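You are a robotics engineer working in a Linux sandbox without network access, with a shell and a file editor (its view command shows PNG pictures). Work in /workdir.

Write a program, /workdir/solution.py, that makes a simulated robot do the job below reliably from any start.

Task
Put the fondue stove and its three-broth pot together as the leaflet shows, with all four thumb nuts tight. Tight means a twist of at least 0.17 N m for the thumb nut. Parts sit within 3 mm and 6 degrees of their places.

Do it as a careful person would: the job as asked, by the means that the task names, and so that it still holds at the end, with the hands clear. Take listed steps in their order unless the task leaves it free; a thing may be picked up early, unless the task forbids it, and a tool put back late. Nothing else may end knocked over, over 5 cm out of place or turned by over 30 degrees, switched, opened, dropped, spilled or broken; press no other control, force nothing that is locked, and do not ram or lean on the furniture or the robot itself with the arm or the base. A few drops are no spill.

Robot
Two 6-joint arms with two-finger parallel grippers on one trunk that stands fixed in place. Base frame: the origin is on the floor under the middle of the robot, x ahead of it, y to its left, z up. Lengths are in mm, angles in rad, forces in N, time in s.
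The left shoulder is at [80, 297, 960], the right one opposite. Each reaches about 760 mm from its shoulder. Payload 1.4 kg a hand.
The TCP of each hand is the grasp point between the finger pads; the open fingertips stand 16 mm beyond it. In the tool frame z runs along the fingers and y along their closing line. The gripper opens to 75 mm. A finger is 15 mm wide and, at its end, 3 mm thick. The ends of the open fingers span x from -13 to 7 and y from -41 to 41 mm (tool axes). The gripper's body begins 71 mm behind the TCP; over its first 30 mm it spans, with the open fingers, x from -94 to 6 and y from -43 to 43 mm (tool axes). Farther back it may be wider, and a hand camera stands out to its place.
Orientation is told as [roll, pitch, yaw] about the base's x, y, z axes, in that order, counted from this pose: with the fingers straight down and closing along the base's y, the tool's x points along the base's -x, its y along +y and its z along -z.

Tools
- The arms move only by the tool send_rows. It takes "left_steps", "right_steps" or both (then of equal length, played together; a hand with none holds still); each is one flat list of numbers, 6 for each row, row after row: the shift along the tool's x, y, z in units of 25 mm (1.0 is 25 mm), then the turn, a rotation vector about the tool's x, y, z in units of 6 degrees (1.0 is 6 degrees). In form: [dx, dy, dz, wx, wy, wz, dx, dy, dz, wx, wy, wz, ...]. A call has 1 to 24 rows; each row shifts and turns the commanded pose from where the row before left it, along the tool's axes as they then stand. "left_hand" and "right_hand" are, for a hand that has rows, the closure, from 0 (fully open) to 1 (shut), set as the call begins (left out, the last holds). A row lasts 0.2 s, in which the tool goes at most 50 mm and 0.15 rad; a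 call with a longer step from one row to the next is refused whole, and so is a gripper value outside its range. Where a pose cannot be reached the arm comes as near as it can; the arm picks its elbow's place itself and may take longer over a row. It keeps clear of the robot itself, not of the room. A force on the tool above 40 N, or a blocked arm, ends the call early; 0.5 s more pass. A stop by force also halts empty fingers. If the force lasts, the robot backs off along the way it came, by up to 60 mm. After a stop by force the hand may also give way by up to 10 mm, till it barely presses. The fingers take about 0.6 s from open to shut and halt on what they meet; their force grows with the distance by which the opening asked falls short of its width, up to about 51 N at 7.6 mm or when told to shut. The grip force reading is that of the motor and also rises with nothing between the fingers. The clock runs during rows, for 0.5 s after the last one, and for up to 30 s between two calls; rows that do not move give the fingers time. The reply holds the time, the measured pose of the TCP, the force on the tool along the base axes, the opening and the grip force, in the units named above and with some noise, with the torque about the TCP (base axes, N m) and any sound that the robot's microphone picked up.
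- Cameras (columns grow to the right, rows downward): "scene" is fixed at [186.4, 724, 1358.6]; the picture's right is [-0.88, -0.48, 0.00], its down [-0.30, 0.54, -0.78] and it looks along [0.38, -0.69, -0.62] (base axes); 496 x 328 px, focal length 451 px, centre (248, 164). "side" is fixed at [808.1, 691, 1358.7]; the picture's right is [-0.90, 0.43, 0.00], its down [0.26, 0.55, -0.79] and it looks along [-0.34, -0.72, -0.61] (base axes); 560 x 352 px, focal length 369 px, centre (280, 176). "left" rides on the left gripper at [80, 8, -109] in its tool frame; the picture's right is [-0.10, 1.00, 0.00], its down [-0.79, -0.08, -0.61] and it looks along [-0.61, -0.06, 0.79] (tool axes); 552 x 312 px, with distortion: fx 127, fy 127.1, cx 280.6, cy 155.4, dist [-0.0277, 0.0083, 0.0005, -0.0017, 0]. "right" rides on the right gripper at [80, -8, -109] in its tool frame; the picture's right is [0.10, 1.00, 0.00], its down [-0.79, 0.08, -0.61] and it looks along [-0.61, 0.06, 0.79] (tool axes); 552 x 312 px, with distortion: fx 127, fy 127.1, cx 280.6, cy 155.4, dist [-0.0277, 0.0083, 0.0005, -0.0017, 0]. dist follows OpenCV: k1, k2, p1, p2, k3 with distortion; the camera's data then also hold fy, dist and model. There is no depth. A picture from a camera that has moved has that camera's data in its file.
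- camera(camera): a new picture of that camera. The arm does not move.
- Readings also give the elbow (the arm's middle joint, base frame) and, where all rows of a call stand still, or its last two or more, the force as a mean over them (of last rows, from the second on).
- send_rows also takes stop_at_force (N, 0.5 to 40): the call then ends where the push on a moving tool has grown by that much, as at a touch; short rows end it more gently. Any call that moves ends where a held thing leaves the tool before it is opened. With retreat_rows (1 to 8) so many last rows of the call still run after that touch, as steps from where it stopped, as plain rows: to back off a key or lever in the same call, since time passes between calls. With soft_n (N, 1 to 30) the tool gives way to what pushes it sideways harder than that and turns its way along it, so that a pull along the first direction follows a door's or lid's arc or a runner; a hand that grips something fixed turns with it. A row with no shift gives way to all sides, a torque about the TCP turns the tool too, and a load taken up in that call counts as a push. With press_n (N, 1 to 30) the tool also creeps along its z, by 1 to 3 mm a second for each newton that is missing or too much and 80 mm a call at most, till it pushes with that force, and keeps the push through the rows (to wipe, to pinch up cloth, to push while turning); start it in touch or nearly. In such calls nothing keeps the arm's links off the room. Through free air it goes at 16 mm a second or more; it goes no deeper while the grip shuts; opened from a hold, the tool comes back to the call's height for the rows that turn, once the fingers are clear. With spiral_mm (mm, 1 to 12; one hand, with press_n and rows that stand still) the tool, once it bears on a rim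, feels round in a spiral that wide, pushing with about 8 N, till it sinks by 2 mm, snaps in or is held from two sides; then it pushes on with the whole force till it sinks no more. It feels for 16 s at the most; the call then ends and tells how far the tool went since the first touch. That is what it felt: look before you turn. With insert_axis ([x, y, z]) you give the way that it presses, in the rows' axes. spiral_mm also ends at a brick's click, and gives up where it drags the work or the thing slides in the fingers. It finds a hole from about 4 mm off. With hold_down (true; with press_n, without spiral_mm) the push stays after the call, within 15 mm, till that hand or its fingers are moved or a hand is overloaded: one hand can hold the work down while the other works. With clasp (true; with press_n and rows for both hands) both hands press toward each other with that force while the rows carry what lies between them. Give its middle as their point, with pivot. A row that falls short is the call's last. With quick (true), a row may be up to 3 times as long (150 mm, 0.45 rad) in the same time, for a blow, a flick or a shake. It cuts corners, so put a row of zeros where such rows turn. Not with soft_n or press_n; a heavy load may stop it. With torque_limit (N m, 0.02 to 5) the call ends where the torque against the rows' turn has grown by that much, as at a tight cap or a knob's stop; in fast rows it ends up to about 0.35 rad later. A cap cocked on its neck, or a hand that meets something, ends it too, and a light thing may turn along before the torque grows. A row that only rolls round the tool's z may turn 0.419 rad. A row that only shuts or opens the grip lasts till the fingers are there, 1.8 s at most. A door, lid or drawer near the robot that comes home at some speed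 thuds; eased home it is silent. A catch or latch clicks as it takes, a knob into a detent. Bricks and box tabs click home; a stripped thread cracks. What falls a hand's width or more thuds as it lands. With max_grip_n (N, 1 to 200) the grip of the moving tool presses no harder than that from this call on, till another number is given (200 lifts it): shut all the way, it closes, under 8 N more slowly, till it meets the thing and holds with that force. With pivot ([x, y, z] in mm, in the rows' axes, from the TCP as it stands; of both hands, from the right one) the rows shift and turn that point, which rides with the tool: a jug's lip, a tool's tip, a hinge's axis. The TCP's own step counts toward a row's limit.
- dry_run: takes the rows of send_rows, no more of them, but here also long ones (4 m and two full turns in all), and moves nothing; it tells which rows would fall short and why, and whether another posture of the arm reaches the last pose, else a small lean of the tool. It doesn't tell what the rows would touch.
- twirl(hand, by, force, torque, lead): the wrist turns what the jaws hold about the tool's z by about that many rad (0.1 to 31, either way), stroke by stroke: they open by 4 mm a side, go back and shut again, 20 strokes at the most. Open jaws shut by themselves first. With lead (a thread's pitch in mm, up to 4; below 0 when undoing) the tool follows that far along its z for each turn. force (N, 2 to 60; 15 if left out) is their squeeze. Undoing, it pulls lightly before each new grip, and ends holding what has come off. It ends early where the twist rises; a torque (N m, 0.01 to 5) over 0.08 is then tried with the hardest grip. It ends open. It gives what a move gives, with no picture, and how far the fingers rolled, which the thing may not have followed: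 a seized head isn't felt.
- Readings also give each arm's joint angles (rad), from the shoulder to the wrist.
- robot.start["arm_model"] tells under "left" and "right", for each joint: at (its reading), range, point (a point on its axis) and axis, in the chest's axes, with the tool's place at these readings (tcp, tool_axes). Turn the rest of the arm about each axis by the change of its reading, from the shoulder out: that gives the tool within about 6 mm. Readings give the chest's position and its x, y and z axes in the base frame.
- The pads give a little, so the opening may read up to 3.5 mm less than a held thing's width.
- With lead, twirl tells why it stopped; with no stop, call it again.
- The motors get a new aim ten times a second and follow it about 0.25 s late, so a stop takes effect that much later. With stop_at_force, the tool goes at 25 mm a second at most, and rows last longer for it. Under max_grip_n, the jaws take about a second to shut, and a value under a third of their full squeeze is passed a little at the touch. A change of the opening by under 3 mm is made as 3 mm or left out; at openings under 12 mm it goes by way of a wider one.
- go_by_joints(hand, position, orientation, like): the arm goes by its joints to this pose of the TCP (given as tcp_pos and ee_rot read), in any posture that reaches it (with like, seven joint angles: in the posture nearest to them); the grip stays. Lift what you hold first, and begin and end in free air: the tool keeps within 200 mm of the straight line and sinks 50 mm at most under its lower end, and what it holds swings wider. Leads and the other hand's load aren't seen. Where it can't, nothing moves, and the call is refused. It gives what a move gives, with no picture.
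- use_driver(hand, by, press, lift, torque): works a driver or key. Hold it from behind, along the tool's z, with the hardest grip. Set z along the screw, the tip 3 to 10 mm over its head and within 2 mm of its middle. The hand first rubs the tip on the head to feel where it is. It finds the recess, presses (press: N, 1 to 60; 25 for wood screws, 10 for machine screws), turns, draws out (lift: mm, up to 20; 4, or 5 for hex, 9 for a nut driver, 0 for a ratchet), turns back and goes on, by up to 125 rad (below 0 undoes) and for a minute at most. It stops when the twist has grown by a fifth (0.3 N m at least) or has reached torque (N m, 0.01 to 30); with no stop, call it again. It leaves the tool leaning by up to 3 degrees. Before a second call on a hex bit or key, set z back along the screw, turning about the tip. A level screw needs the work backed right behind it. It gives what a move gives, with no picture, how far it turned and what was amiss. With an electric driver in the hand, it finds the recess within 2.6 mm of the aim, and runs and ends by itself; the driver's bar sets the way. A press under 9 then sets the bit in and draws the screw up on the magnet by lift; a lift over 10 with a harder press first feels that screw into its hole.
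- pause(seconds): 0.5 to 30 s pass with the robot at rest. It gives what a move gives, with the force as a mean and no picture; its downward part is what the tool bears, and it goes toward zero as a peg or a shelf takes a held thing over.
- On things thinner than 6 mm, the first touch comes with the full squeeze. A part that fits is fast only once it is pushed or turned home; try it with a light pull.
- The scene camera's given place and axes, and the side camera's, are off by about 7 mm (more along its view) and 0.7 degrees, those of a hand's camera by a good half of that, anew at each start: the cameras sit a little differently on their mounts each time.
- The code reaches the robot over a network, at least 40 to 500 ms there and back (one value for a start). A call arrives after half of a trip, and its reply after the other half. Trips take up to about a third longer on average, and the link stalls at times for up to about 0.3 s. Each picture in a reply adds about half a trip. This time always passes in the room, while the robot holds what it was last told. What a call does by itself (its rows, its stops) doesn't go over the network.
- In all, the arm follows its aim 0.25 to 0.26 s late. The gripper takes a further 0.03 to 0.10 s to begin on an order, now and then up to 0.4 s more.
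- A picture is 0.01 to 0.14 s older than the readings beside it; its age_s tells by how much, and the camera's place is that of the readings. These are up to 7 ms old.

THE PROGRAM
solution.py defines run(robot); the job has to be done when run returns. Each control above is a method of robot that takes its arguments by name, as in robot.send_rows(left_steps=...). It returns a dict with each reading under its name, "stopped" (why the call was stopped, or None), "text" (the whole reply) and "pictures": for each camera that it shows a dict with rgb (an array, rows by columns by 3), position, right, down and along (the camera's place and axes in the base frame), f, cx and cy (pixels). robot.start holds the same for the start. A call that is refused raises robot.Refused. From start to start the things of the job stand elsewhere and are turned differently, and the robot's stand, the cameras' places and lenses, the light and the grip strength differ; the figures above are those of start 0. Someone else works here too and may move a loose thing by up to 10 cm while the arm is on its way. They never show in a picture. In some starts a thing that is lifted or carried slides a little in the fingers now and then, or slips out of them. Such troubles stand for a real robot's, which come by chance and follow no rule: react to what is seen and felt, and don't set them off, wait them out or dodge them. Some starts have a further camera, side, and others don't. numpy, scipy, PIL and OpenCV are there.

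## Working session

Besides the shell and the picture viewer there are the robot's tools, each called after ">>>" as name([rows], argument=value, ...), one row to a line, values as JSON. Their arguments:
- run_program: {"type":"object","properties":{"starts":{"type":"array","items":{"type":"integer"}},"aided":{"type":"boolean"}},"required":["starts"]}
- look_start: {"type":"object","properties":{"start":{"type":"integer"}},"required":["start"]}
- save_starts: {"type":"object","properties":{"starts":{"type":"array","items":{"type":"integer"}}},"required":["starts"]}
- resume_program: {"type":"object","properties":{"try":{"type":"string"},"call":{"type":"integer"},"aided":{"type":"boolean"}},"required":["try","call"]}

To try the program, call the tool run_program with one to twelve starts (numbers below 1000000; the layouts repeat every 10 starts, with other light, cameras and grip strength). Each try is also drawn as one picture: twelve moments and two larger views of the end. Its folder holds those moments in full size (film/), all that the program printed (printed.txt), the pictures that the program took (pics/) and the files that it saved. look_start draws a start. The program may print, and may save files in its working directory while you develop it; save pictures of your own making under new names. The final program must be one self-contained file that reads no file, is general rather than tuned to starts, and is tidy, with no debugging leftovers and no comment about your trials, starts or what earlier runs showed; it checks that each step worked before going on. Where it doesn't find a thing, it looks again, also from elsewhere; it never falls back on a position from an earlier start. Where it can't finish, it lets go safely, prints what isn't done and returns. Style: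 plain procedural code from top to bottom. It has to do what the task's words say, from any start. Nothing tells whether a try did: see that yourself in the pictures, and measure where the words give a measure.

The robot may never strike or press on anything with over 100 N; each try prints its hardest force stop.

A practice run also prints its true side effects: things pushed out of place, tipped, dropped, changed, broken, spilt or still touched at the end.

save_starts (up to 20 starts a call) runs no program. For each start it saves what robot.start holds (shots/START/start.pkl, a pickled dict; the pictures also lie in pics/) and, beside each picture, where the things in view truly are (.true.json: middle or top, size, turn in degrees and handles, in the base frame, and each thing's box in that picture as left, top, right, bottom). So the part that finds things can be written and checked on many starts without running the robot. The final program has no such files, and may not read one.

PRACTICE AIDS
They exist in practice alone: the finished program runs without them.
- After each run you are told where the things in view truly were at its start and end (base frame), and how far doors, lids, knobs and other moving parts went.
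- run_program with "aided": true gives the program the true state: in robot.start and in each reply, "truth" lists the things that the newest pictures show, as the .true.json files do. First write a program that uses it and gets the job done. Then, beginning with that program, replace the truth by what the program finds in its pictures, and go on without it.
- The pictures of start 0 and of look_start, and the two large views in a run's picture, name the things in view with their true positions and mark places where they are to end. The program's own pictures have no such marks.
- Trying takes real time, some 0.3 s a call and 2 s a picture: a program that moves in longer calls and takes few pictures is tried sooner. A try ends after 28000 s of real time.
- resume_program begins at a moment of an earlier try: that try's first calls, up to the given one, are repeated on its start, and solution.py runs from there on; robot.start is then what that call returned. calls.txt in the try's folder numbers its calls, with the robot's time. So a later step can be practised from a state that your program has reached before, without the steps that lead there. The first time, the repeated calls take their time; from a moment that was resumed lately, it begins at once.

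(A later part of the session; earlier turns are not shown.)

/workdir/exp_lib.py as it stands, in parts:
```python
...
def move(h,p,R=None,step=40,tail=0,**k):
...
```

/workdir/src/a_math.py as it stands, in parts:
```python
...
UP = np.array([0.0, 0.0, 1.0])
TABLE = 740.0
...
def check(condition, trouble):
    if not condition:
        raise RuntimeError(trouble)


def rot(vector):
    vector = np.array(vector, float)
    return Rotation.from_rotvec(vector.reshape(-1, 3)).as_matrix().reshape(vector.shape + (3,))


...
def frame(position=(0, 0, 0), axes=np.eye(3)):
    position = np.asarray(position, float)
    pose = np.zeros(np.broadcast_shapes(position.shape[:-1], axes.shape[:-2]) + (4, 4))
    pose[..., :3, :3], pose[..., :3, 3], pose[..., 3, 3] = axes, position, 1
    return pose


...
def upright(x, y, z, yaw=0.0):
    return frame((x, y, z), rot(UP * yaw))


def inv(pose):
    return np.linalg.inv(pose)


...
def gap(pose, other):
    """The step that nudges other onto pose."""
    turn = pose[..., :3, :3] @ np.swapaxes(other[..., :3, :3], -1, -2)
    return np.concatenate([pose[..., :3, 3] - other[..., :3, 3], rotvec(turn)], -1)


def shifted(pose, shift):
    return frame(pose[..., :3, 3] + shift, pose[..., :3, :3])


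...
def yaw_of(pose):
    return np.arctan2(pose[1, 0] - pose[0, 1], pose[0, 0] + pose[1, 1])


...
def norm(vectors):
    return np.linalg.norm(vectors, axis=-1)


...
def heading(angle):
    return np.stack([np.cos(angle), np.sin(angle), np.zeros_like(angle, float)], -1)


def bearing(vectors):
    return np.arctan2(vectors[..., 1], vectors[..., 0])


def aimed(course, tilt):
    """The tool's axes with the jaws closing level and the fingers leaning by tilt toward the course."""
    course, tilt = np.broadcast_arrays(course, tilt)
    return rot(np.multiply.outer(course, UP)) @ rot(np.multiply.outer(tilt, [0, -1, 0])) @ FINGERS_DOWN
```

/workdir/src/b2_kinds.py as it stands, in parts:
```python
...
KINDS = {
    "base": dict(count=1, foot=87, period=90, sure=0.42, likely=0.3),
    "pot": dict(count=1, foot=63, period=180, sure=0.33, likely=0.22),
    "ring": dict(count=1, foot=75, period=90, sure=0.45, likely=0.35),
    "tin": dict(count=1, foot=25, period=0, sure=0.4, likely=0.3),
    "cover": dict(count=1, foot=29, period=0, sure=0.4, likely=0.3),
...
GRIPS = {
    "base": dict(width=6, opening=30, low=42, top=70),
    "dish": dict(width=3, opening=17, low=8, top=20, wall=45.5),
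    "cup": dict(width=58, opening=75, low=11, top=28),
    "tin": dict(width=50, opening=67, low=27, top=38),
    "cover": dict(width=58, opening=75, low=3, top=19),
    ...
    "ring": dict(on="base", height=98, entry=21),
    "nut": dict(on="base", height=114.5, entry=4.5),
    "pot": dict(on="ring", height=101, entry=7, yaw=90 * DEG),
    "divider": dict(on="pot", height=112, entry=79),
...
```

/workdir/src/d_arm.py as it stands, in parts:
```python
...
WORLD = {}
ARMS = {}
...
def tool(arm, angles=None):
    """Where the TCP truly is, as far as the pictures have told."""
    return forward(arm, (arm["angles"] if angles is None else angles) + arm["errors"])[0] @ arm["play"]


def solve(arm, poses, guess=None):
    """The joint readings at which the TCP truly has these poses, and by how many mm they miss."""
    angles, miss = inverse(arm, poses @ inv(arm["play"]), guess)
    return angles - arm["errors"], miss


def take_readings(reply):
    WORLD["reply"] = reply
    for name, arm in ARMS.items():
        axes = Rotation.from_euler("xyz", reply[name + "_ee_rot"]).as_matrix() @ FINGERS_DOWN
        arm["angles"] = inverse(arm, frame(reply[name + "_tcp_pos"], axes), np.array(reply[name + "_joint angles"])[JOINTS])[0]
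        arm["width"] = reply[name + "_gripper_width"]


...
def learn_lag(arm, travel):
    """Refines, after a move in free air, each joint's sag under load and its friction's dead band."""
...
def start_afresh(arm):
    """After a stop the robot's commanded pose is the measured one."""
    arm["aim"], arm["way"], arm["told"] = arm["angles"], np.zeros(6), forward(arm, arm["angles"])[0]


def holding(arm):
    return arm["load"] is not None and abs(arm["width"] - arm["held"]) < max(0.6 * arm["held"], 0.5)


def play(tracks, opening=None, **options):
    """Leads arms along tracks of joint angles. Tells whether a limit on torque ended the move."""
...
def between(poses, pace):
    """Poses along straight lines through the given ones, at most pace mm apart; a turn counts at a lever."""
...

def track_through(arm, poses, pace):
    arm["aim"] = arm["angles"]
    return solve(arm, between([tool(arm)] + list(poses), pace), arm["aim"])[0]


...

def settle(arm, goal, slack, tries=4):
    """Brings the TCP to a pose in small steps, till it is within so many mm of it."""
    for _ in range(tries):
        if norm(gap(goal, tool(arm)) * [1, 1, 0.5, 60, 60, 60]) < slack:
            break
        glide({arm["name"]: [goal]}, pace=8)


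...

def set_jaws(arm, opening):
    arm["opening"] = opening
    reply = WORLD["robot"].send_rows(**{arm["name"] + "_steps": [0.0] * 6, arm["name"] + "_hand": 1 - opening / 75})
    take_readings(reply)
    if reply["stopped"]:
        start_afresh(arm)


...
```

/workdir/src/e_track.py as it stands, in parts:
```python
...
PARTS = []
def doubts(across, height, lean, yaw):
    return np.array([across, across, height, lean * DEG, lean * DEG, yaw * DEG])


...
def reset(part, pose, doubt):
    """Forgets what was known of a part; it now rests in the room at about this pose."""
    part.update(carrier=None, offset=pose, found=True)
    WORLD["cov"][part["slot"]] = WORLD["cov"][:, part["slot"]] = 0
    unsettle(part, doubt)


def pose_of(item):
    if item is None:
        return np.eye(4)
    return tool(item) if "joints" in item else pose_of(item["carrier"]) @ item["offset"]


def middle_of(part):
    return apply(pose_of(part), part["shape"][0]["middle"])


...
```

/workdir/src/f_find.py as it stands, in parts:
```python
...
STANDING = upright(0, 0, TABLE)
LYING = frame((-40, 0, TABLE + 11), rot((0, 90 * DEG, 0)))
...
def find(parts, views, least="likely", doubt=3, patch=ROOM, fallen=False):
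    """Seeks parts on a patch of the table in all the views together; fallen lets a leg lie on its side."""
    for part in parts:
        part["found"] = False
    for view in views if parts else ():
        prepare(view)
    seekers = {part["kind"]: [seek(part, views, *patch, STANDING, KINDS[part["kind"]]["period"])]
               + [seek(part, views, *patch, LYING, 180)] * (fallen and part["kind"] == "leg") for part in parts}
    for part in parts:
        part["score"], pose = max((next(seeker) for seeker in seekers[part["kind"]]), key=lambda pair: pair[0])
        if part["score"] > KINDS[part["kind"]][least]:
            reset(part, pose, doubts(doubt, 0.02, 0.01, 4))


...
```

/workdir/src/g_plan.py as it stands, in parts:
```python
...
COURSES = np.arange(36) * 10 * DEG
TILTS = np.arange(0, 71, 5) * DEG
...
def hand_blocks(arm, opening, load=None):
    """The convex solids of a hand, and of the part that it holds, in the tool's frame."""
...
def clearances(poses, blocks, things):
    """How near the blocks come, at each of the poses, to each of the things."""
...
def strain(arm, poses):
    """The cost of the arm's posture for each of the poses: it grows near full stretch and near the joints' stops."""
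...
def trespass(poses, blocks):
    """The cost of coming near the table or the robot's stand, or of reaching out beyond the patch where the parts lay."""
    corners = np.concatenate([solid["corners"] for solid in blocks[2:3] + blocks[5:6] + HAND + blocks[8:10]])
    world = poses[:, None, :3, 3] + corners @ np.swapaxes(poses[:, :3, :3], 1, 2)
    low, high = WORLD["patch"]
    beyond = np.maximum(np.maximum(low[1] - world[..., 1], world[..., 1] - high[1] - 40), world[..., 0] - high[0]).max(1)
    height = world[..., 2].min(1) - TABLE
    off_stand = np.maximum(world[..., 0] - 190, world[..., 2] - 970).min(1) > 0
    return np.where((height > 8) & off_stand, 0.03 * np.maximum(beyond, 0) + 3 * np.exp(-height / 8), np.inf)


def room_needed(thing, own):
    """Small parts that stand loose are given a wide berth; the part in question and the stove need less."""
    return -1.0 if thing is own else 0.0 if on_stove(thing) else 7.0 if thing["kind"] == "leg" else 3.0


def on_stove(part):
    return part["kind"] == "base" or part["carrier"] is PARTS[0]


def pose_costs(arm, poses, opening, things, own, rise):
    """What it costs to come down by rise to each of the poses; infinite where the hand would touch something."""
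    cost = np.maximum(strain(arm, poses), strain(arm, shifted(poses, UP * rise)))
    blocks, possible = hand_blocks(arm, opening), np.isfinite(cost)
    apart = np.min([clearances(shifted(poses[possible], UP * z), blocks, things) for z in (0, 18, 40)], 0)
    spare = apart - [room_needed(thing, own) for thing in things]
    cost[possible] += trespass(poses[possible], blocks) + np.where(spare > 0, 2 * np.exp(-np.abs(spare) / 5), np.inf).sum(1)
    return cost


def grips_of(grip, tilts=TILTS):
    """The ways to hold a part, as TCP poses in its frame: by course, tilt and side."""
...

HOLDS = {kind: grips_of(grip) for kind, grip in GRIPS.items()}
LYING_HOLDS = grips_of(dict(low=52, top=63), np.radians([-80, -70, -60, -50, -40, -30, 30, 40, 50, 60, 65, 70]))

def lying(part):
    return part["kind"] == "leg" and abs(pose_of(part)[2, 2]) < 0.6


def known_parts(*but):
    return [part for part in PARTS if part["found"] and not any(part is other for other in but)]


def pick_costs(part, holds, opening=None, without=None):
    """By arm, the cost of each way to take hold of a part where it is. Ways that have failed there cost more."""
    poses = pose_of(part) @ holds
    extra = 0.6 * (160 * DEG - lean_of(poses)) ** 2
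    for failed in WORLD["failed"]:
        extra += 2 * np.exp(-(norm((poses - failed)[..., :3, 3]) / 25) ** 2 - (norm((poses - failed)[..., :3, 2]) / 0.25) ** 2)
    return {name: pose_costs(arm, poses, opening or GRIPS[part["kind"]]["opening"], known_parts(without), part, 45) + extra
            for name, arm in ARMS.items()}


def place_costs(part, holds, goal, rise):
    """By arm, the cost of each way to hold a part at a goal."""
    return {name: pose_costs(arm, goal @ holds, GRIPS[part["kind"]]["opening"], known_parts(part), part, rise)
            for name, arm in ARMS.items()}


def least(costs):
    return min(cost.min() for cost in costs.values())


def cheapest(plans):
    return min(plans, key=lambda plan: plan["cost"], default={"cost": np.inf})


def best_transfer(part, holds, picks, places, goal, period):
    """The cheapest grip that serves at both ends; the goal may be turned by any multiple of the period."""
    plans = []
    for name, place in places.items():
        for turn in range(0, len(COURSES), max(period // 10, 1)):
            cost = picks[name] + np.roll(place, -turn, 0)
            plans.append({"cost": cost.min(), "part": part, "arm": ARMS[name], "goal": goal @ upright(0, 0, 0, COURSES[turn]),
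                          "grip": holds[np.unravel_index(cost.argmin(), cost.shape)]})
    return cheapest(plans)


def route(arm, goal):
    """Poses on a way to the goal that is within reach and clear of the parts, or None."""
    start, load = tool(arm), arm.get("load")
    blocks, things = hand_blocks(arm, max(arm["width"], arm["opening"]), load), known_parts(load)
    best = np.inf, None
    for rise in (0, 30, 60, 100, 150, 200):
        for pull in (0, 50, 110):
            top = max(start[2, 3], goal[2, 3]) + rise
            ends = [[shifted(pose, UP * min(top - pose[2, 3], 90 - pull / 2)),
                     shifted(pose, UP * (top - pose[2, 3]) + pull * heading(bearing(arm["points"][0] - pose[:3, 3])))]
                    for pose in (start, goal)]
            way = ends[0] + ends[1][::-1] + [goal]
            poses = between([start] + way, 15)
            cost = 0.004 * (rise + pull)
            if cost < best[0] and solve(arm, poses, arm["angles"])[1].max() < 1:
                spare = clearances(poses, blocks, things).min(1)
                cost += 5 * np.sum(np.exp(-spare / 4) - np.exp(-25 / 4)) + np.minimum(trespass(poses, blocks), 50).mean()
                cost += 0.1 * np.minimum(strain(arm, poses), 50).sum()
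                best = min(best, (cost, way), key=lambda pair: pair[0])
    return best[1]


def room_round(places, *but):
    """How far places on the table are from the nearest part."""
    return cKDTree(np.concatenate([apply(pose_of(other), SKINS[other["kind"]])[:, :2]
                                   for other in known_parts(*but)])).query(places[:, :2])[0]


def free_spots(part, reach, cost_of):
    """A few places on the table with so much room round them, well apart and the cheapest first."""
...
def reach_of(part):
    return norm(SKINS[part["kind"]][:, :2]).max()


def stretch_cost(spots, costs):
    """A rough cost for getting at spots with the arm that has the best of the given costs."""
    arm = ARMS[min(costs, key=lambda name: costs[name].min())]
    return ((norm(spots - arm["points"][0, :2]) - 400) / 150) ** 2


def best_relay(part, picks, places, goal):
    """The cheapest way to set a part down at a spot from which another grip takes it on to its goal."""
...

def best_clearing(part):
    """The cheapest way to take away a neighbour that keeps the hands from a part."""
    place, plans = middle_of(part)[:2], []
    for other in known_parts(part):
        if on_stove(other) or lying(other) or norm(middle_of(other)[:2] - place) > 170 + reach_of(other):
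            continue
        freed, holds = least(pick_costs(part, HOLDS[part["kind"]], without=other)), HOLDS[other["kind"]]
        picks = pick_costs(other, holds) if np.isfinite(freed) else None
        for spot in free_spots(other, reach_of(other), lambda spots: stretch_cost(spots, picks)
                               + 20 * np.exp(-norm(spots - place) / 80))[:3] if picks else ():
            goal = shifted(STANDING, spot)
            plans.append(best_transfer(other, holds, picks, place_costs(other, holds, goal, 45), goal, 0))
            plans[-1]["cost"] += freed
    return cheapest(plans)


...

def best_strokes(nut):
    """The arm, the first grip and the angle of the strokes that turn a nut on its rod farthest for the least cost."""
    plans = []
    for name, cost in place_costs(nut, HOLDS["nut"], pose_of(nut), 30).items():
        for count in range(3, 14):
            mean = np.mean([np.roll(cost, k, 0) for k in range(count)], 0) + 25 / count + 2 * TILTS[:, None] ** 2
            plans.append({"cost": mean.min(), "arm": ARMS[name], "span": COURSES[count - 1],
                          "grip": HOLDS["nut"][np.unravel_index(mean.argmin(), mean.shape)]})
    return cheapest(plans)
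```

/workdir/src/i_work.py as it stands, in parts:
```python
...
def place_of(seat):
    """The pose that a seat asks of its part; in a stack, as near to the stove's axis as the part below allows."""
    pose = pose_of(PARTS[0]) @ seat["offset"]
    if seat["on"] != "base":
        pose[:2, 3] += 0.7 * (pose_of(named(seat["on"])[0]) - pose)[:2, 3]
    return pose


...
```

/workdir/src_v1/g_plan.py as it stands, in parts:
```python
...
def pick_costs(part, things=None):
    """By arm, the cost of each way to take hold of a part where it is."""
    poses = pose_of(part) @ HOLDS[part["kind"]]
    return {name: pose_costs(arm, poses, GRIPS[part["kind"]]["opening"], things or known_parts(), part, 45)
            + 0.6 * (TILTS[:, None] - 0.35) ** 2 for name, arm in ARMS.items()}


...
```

```bash
cd /workdir; cp -r src src_v2; python - <<'E'
s=open('src/g_plan.py').read()

s=s.replace('''    off_stand = np.maximum(world[..., 0] - 190, world[..., 2] - 970).min(1) > 0
    return np.where((height > 8) & off_stand, 0.03 * np.maximum(beyond, 0) + 3 * np.exp(-height / 8), np.inf)
''','''    off_stand = np.maximum(world[..., 0] - 190, world[..., 2] - 970).min(1) > 0
    tips = (poses[:, 2, :3] @ np.r_[blocks[0]["corners"], blocks[3]["corners"]].T).min(1) + poses[:, 2, 3] - TABLE
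    return np.where((height > 8) & (tips > 0.3) & off_stand, 0.03 * np.maximum(beyond, 0) + 3 * np.exp(-height / 8), np.inf)
''')
s=s.replace('''np.where(spare > 0, 2 * np.exp(-np.abs(spare) / 5), np.inf).sum(1)
''','''np.where(spare > 0, weights * np.exp(-np.abs(spare) / 4), np.inf).sum(1)
''').replace('''    spare = apart - [room_needed(thing, own) for thing in things]
''','''    spare = apart - [room_needed(thing, own) for thing in things]
    weights = np.array([2 if thing is own else 4 for thing in things])
''')

a=s.index('HOLDS = {kind');b=s.index('def lying(')
s=s[:a]+'''def hooks_of(grip):
    """The TCP's poses, in a hollow part's frame, with the shut fingertips just behind its near wall."""
    course, tilt = np.meshgrid(COURSES, TILTS[:12], indexing="ij")
    tip = np.stack([grip["width"] / 2 - grip["wall"] + 5 + 7 * np.tan(tilt), 0 * tilt, 0 * tilt + grip["top"] - 7], -1)
    return frame(axes=rot(np.multiply.outer(course, UP))) @ frame(tip, aimed(0, tilt)) @ frame((-7, 0, -16))


HOLDS = {kind: grips_of(grip) for kind, grip in GRIPS.items()}
LYING_HOLDS = grips_of(dict(low=52, top=63), np.radians([-80, -70, -60, -50, -40, -30, 30, 40, 50, 55, 60, 65]))
OTHER_END = frame((0, 0, 80), rot((np.pi, 0, 0)))


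'''+s[b:]

s=s.replace('''def pick_costs(part, holds, opening=None, without=None):''','''def pick_costs(part, holds, opening=None):''').replace('known_parts(without), part, 45)','known_parts(), part, 45)')
s=s.replace('''    """The cheapest grip that serves at both ends; the goal may be turned by any multiple of the period."""''','''    """The cheapest grip that serves at both ends; the goal may be turned by any multiple of the period."""''')
s=s.replace('''            plans.append({"cost": cost.min(), "part": part, "arm": ARMS[name], "goal": goal @ upright(0, 0, 0, COURSES[turn]),
                          "grip": holds[np.unravel_index(cost.argmin(), cost.shape)]})''','''            plans.append({"cost": cost.min(), "move": "park", "part": part, "arm": ARMS[name], "grip": best_of(holds, cost),
                          "goal": goal @ upright(0, 0, 0, COURSES[turn])})''')
s=s.replace('''def best_transfer(''','''def best_of(poses, cost):
    return poses[np.unravel_index(cost.argmin(), cost.shape)]


def best_transfer(''')
s=s.replace('''"span": COURSES[count - 1],
                          "grip": HOLDS["nut"][np.unravel_index(mean.argmin(), mean.shape)]})''','''"span": COURSES[count - 1], "grip": best_of(HOLDS["nut"], mean)})''')

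a=s.index('def route(');b=s.index('def room_round(')
s=s[:a]+'''def resampled(track, marks, wanted):
    return np.stack([np.interp(wanted, marks, angles) for angles in track.T], 1)


def paced(arm, track, pace):
    """The same track of joint angles in steps of at most so many mm."""
    poses = tool(arm, track)
    steps = gap(poses[1:], poses[:-1])
    marks = np.r_[0, np.cumsum(np.maximum(norm(steps[:, :3]), 280 * norm(steps[:, 3:])) + 1e-6)]
    return resampled(track, marks, np.linspace(0, marks[-1], int(marks[-1] / pace) + 2)[1:])


def route(arm, goal):
    """A track of joint angles to the goal, as clear of the parts as can be. What is out of reach on the way is cut short."""
    start, last = tool(arm), solve(arm, goal)[0]
    blocks, things = hand_blocks(arm, max(arm["width"], arm["opening"]), arm["load"]), known_parts(arm["load"])
    best = np.inf, None
    for rise in (0, 30, 60, 100, 150, 200):
        for pull in (0, 50, 110):
            cost, top = 0.004 * (rise + pull), max(start[2, 3], goal[2, 3]) + rise
            if cost > best[0]:
                continue
            ends = [[pose, shifted(pose, UP * min(top - pose[2, 3], 90 - pull / 2)),
                     shifted(pose, UP * (top - pose[2, 3]) + pull * heading(bearing(arm["points"][0] - pose[:3, 3])))]
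                    for pose in (start, goal)]
            track, miss = solve(arm, between(ends[0] + ends[1][::-1], 15), arm["angles"])
            track = np.vstack([arm["angles"], track[miss < 1], last])
            poses = tool(arm, paced(arm, track, 15))
            spare = clearances(poses, blocks, things).min(1)
            cost += 5 * np.sum(np.exp(-spare / 4) - np.exp(-25 / 4)) + np.minimum(trespass(poses, blocks), 500).mean()
            cost += 0.1 * np.minimum(strain(arm, poses), 10).sum() + 0.1 * np.sum(miss >= 1)
            best = min(best, (cost, track), key=lambda pair: pair[0])
    return paced(arm, best[1], 30)


'''+s[b:]

a=s.index('def best_clearing(');b=s.index('def best_strokes(')
s=s[:a]+'''def best_hook(part):
    """The cheapest way to hook the fingertips into a hollow part and pull it nearer."""
    hooks = hooks_of(GRIPS[part["kind"]])
    pulls = -45 * heading(COURSES + yaw_of(pose_of(part)))
    room = np.min([room_round(middle_of(part) + share * pulls, part) for share in (0.5, 1)], 0) - KINDS[part["kind"]]["foot"]
    plans = []
    for name, cost in pick_costs(part, hooks, 3).items():
        nearer = pulls @ heading(bearing(ARMS[name]["points"][0] - middle_of(part)))
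        cost = cost + np.where((room > 8) & (nearer > 25), 10 - nearer / 10, np.inf)[:, None]
        plans.append({"cost": cost.min(), "move": "hook", "part": part, "arm": ARMS[name], "grip": best_of(hooks, cost),
                      "goal": shifted(pose_of(part), pulls[cost.min(1).argmin()])})
    return cheapest(plans)


def swung(part, grips, slant):
    """A part's pose after jaws that shut aslant have turned it about the place where they hold it."""
    pivots = frame((pose_of(part) @ grips)[..., :3, 3])
    return pivots @ upright(0, 0, 0, slant) @ inv(pivots) @ pose_of(part)


def best_righting(leg):
    """The cheapest way to stand a fallen leg up; failing that, to lay it where and how that can be done."""
    ways = []
    for end in (np.eye(4), OTHER_END):
        for slant in np.radians([0, -20, 20, -40, 40]):
            holds = inv(pose_of(leg)) @ swung(leg, end @ LYING_HOLDS, slant) @ end @ LYING_HOLDS
            costs = pick_costs(leg, holds, GRIPS["leg"]["opening"] + 40 * abs(slant))
            ways.append(({name: cost + 6 * abs(slant) for name, cost in costs.items()}, {"end": end, "slant": slant}))
    picks = min((costs for costs, _ in ways), key=least)
    stands = [shifted(STANDING, spot) for spot in free_spots(leg, 14, lambda spots: stretch_cost(spots, picks, 520))]
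    stands = [(place_costs(leg, LYING_HOLDS, goal, 45), goal) for goal in stands]
    plans = [{**best_transfer(leg, LYING_HOLDS, costs, *stand, 0), **way} for costs, way in ways for stand in stands]
    for spot in free_spots(leg, 42, lambda spots: stretch_cost(spots, picks, 330))[:4] if cheapest(plans)["cost"] > 12 else ():
        goals = [upright(*spot, yaw) @ LYING for yaw in COURSES[::3]]
        there = [place_costs(leg, LYING_HOLDS, goal, 45) for goal in goals]
        onward = [cheapest(best_transfer(leg, LYING_HOLDS, costs, *stand, 0) for stand in stands)["cost"] for costs in there]
        for k, goal in enumerate(goals):
            plan = cheapest({**best_transfer(leg, LYING_HOLDS, costs, there[k], goal, 360), **way} for costs, way in ways)
            plans.append({**plan, "cost": plan["cost"] + min(onward[k], onward[k - 6]) + 3})
    return cheapest(plans)


def best_move(parts, seat):
    """The cheapest next move of one of the parts toward a seat: straight there, by way of the table or nearer on a hook."""
    if lying(parts[0]):
        return cheapest(best_righting(part) for part in parts)
    kind, goal = seat["kind"], place_of(seat)
    places = place_costs(parts[0], HOLDS[kind], goal, seat["entry"] + 18)
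    picks = [pick_costs(part, HOLDS[kind]) for part in parts]
    plan = cheapest({**best_transfer(part, HOLDS[kind], costs, places, goal, KINDS[kind]["period"]), "move": "fit"}
                    for part, costs in zip(parts, picks))
    costs, part = min(zip(picks, parts), key=lambda pair: least(pair[0]))
    if plan["cost"] > 8 and np.isfinite(least(costs)):
        plan = cheapest([plan, best_relay(part, costs, places, goal)])
    if least(costs) > 8 and "wall" in GRIPS[kind] and not on_stove(part):
        plan = cheapest([plan, best_hook(part)])
    return plan


def best_clearing(parts, seat):
    """The cheapest way to take away a small part that stands in the way of the next move."""
    hindrances = []
    for other in known_parts(*parts):
        if not on_stove(other) and not lying(other) and KINDS[other["kind"]]["foot"] < 30:
            other["found"] = False
            hindrances.append((best_move(parts, seat), other))
            other["found"] = True
    plans = []
    for freed, other in sorted(hindrances, key=lambda pair: pair[0]["cost"])[:2]:
        if not np.isfinite(freed["cost"]):
            break
        holds, offset = HOLDS[other["kind"]], other["offset"]
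        picks, busy = pick_costs(other, holds), [middle_of(other), middle_of(freed["part"]), freed["goal"][:3, 3]]
        for spot in free_spots(other, reach_of(other), lambda spots: stretch_cost(spots, picks)
                               + sum(20 * np.exp(-norm(spots - place[:2]) / 60) for place in busy))[:4]:
            goal = other["offset"] = shifted(STANDING, spot)
            plans.append(best_transfer(other, holds, picks, place_costs(other, holds, goal, 45), goal, 0))
            plans[-1]["cost"] = 0.5 * plans[-1]["cost"] + best_move(parts, seat)["cost"]
            other["offset"] = offset
    return cheapest(plans)


def best_parking(arm):
    """The pose on the table in which a hand can most easily leave what it holds."""
    part = arm["load"]
    spots = free_spots(part, reach_of(part), lambda spots: ((norm(spots - arm["points"][0, :2]) - 450) / 150) ** 2)
    goals = np.array([part["came_from"]] + [upright(*spot, yaw) @ STANDING for spot in spots for yaw in COURSES])
    cost = pose_costs(arm, goals @ inv(part["offset"]), GRIPS[part["kind"]]["opening"], known_parts(part), part, 45)
    return goals[(cost + 2 * (np.arange(len(goals)) > 0)).argmin()]


'''+s[b:]
s=s.replace('''def stretch_cost(spots, costs):''','''def stretch_cost(spots, costs, easy=400):''').replace('''[0, :2]) - 400) / 150) ** 2''','''[0, :2]) - easy) / 150) ** 2''')
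open('src/g_plan.py','w').write(s)

s=open('src/d_arm.py').read()
a=s.index('def track_through(');b=s.index('def settle(')
s=s[:a]+'''def follow(tracks, free=True, **options):
    """Leads hands from where they are along tracks; free tells that they touch nothing."""
    before = {name: ARMS[name]["angles"] for name in tracks}
    for name in tracks:
        ARMS[name]["aim"] = before[name]
    stopped = play(tracks, **options)
    for name in tracks if free and not stopped else ():
        learn_lag(ARMS[name], ARMS[name]["angles"] - before[name])
    return stopped


def glide(goals, pace=30, **options):
    """Moves hands, each through its list of poses."""
    return follow({name: solve(ARMS[name], between([tool(ARMS[name])] + list(poses), pace), ARMS[name]["angles"])[0]
                   for name, poses in goals.items()}, **options)


'''+s[b:]
s=s.replace('''def set_jaws(''','''def feel_round(arm):
    """Lets the robot press the held part lightly on a rim and feel round in a spiral for the way in."""
    down = [float(x) for x in -tool(arm)[2, :3]]
    take_readings(WORLD["robot"].send_rows(**{arm["name"] + "_steps": [0.0] * 12}, press_n=2, spiral_mm=5, insert_axis=down))
    start_afresh(arm)
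    check(holding(arm), f"a part slipped out of the {arm['name']} hand")


def set_jaws(''')
open('src/d_arm.py','w').write(s)

s=open('src/f_find.py').read()
s=s.replace('''    for part in parts:
        part["found"] = False
    for view in views if parts else ():''','''    riders = [other for other in PARTS if other["found"] and any(other["carrier"] is part for part in parts)]
    for part in parts + riders:
        part["found"] = False
    for view in views if parts else ():''')
s=s.replace('''        if part["score"] > KINDS[part["kind"]][least]:
            reset(part, pose, doubts(doubt, 0.02, 0.01, 4))
''','''        if part["score"] > KINDS[part["kind"]]["likely" if riders else least]:
            reset(part, pose, doubts(doubt, 0.02, 0.01, 4))
            part["seat"] = None
    for rider in riders:
        rider["found"] = True
''')
open('src/f_find.py','w').write(s)
s=open('src/b2_kinds.py').read()
s=s.replace('height=101, entry=7','height=100, entry=8').replace('height=114.5, entry=4.5','height=114, entry=5')
open('src/b2_kinds.py','w').write(s)
E
grep -n "def place_of" -A8 src/i_work.py
```

```text
204:def place_of(seat):
205-    """The pose that a seat asks of its part; in a stack, as near to the stove's axis as the part below allows."""
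206-    pose = pose_of(PARTS[0]) @ seat["offset"]
207-    if seat["on"] != "base":
208-        pose[:2, 3] += 0.7 * (pose_of(named(seat["on"])[0]) - pose)[:2, 3]
209-    return pose
210-
211-
212-def look_at_stove(arm, doubt):
```

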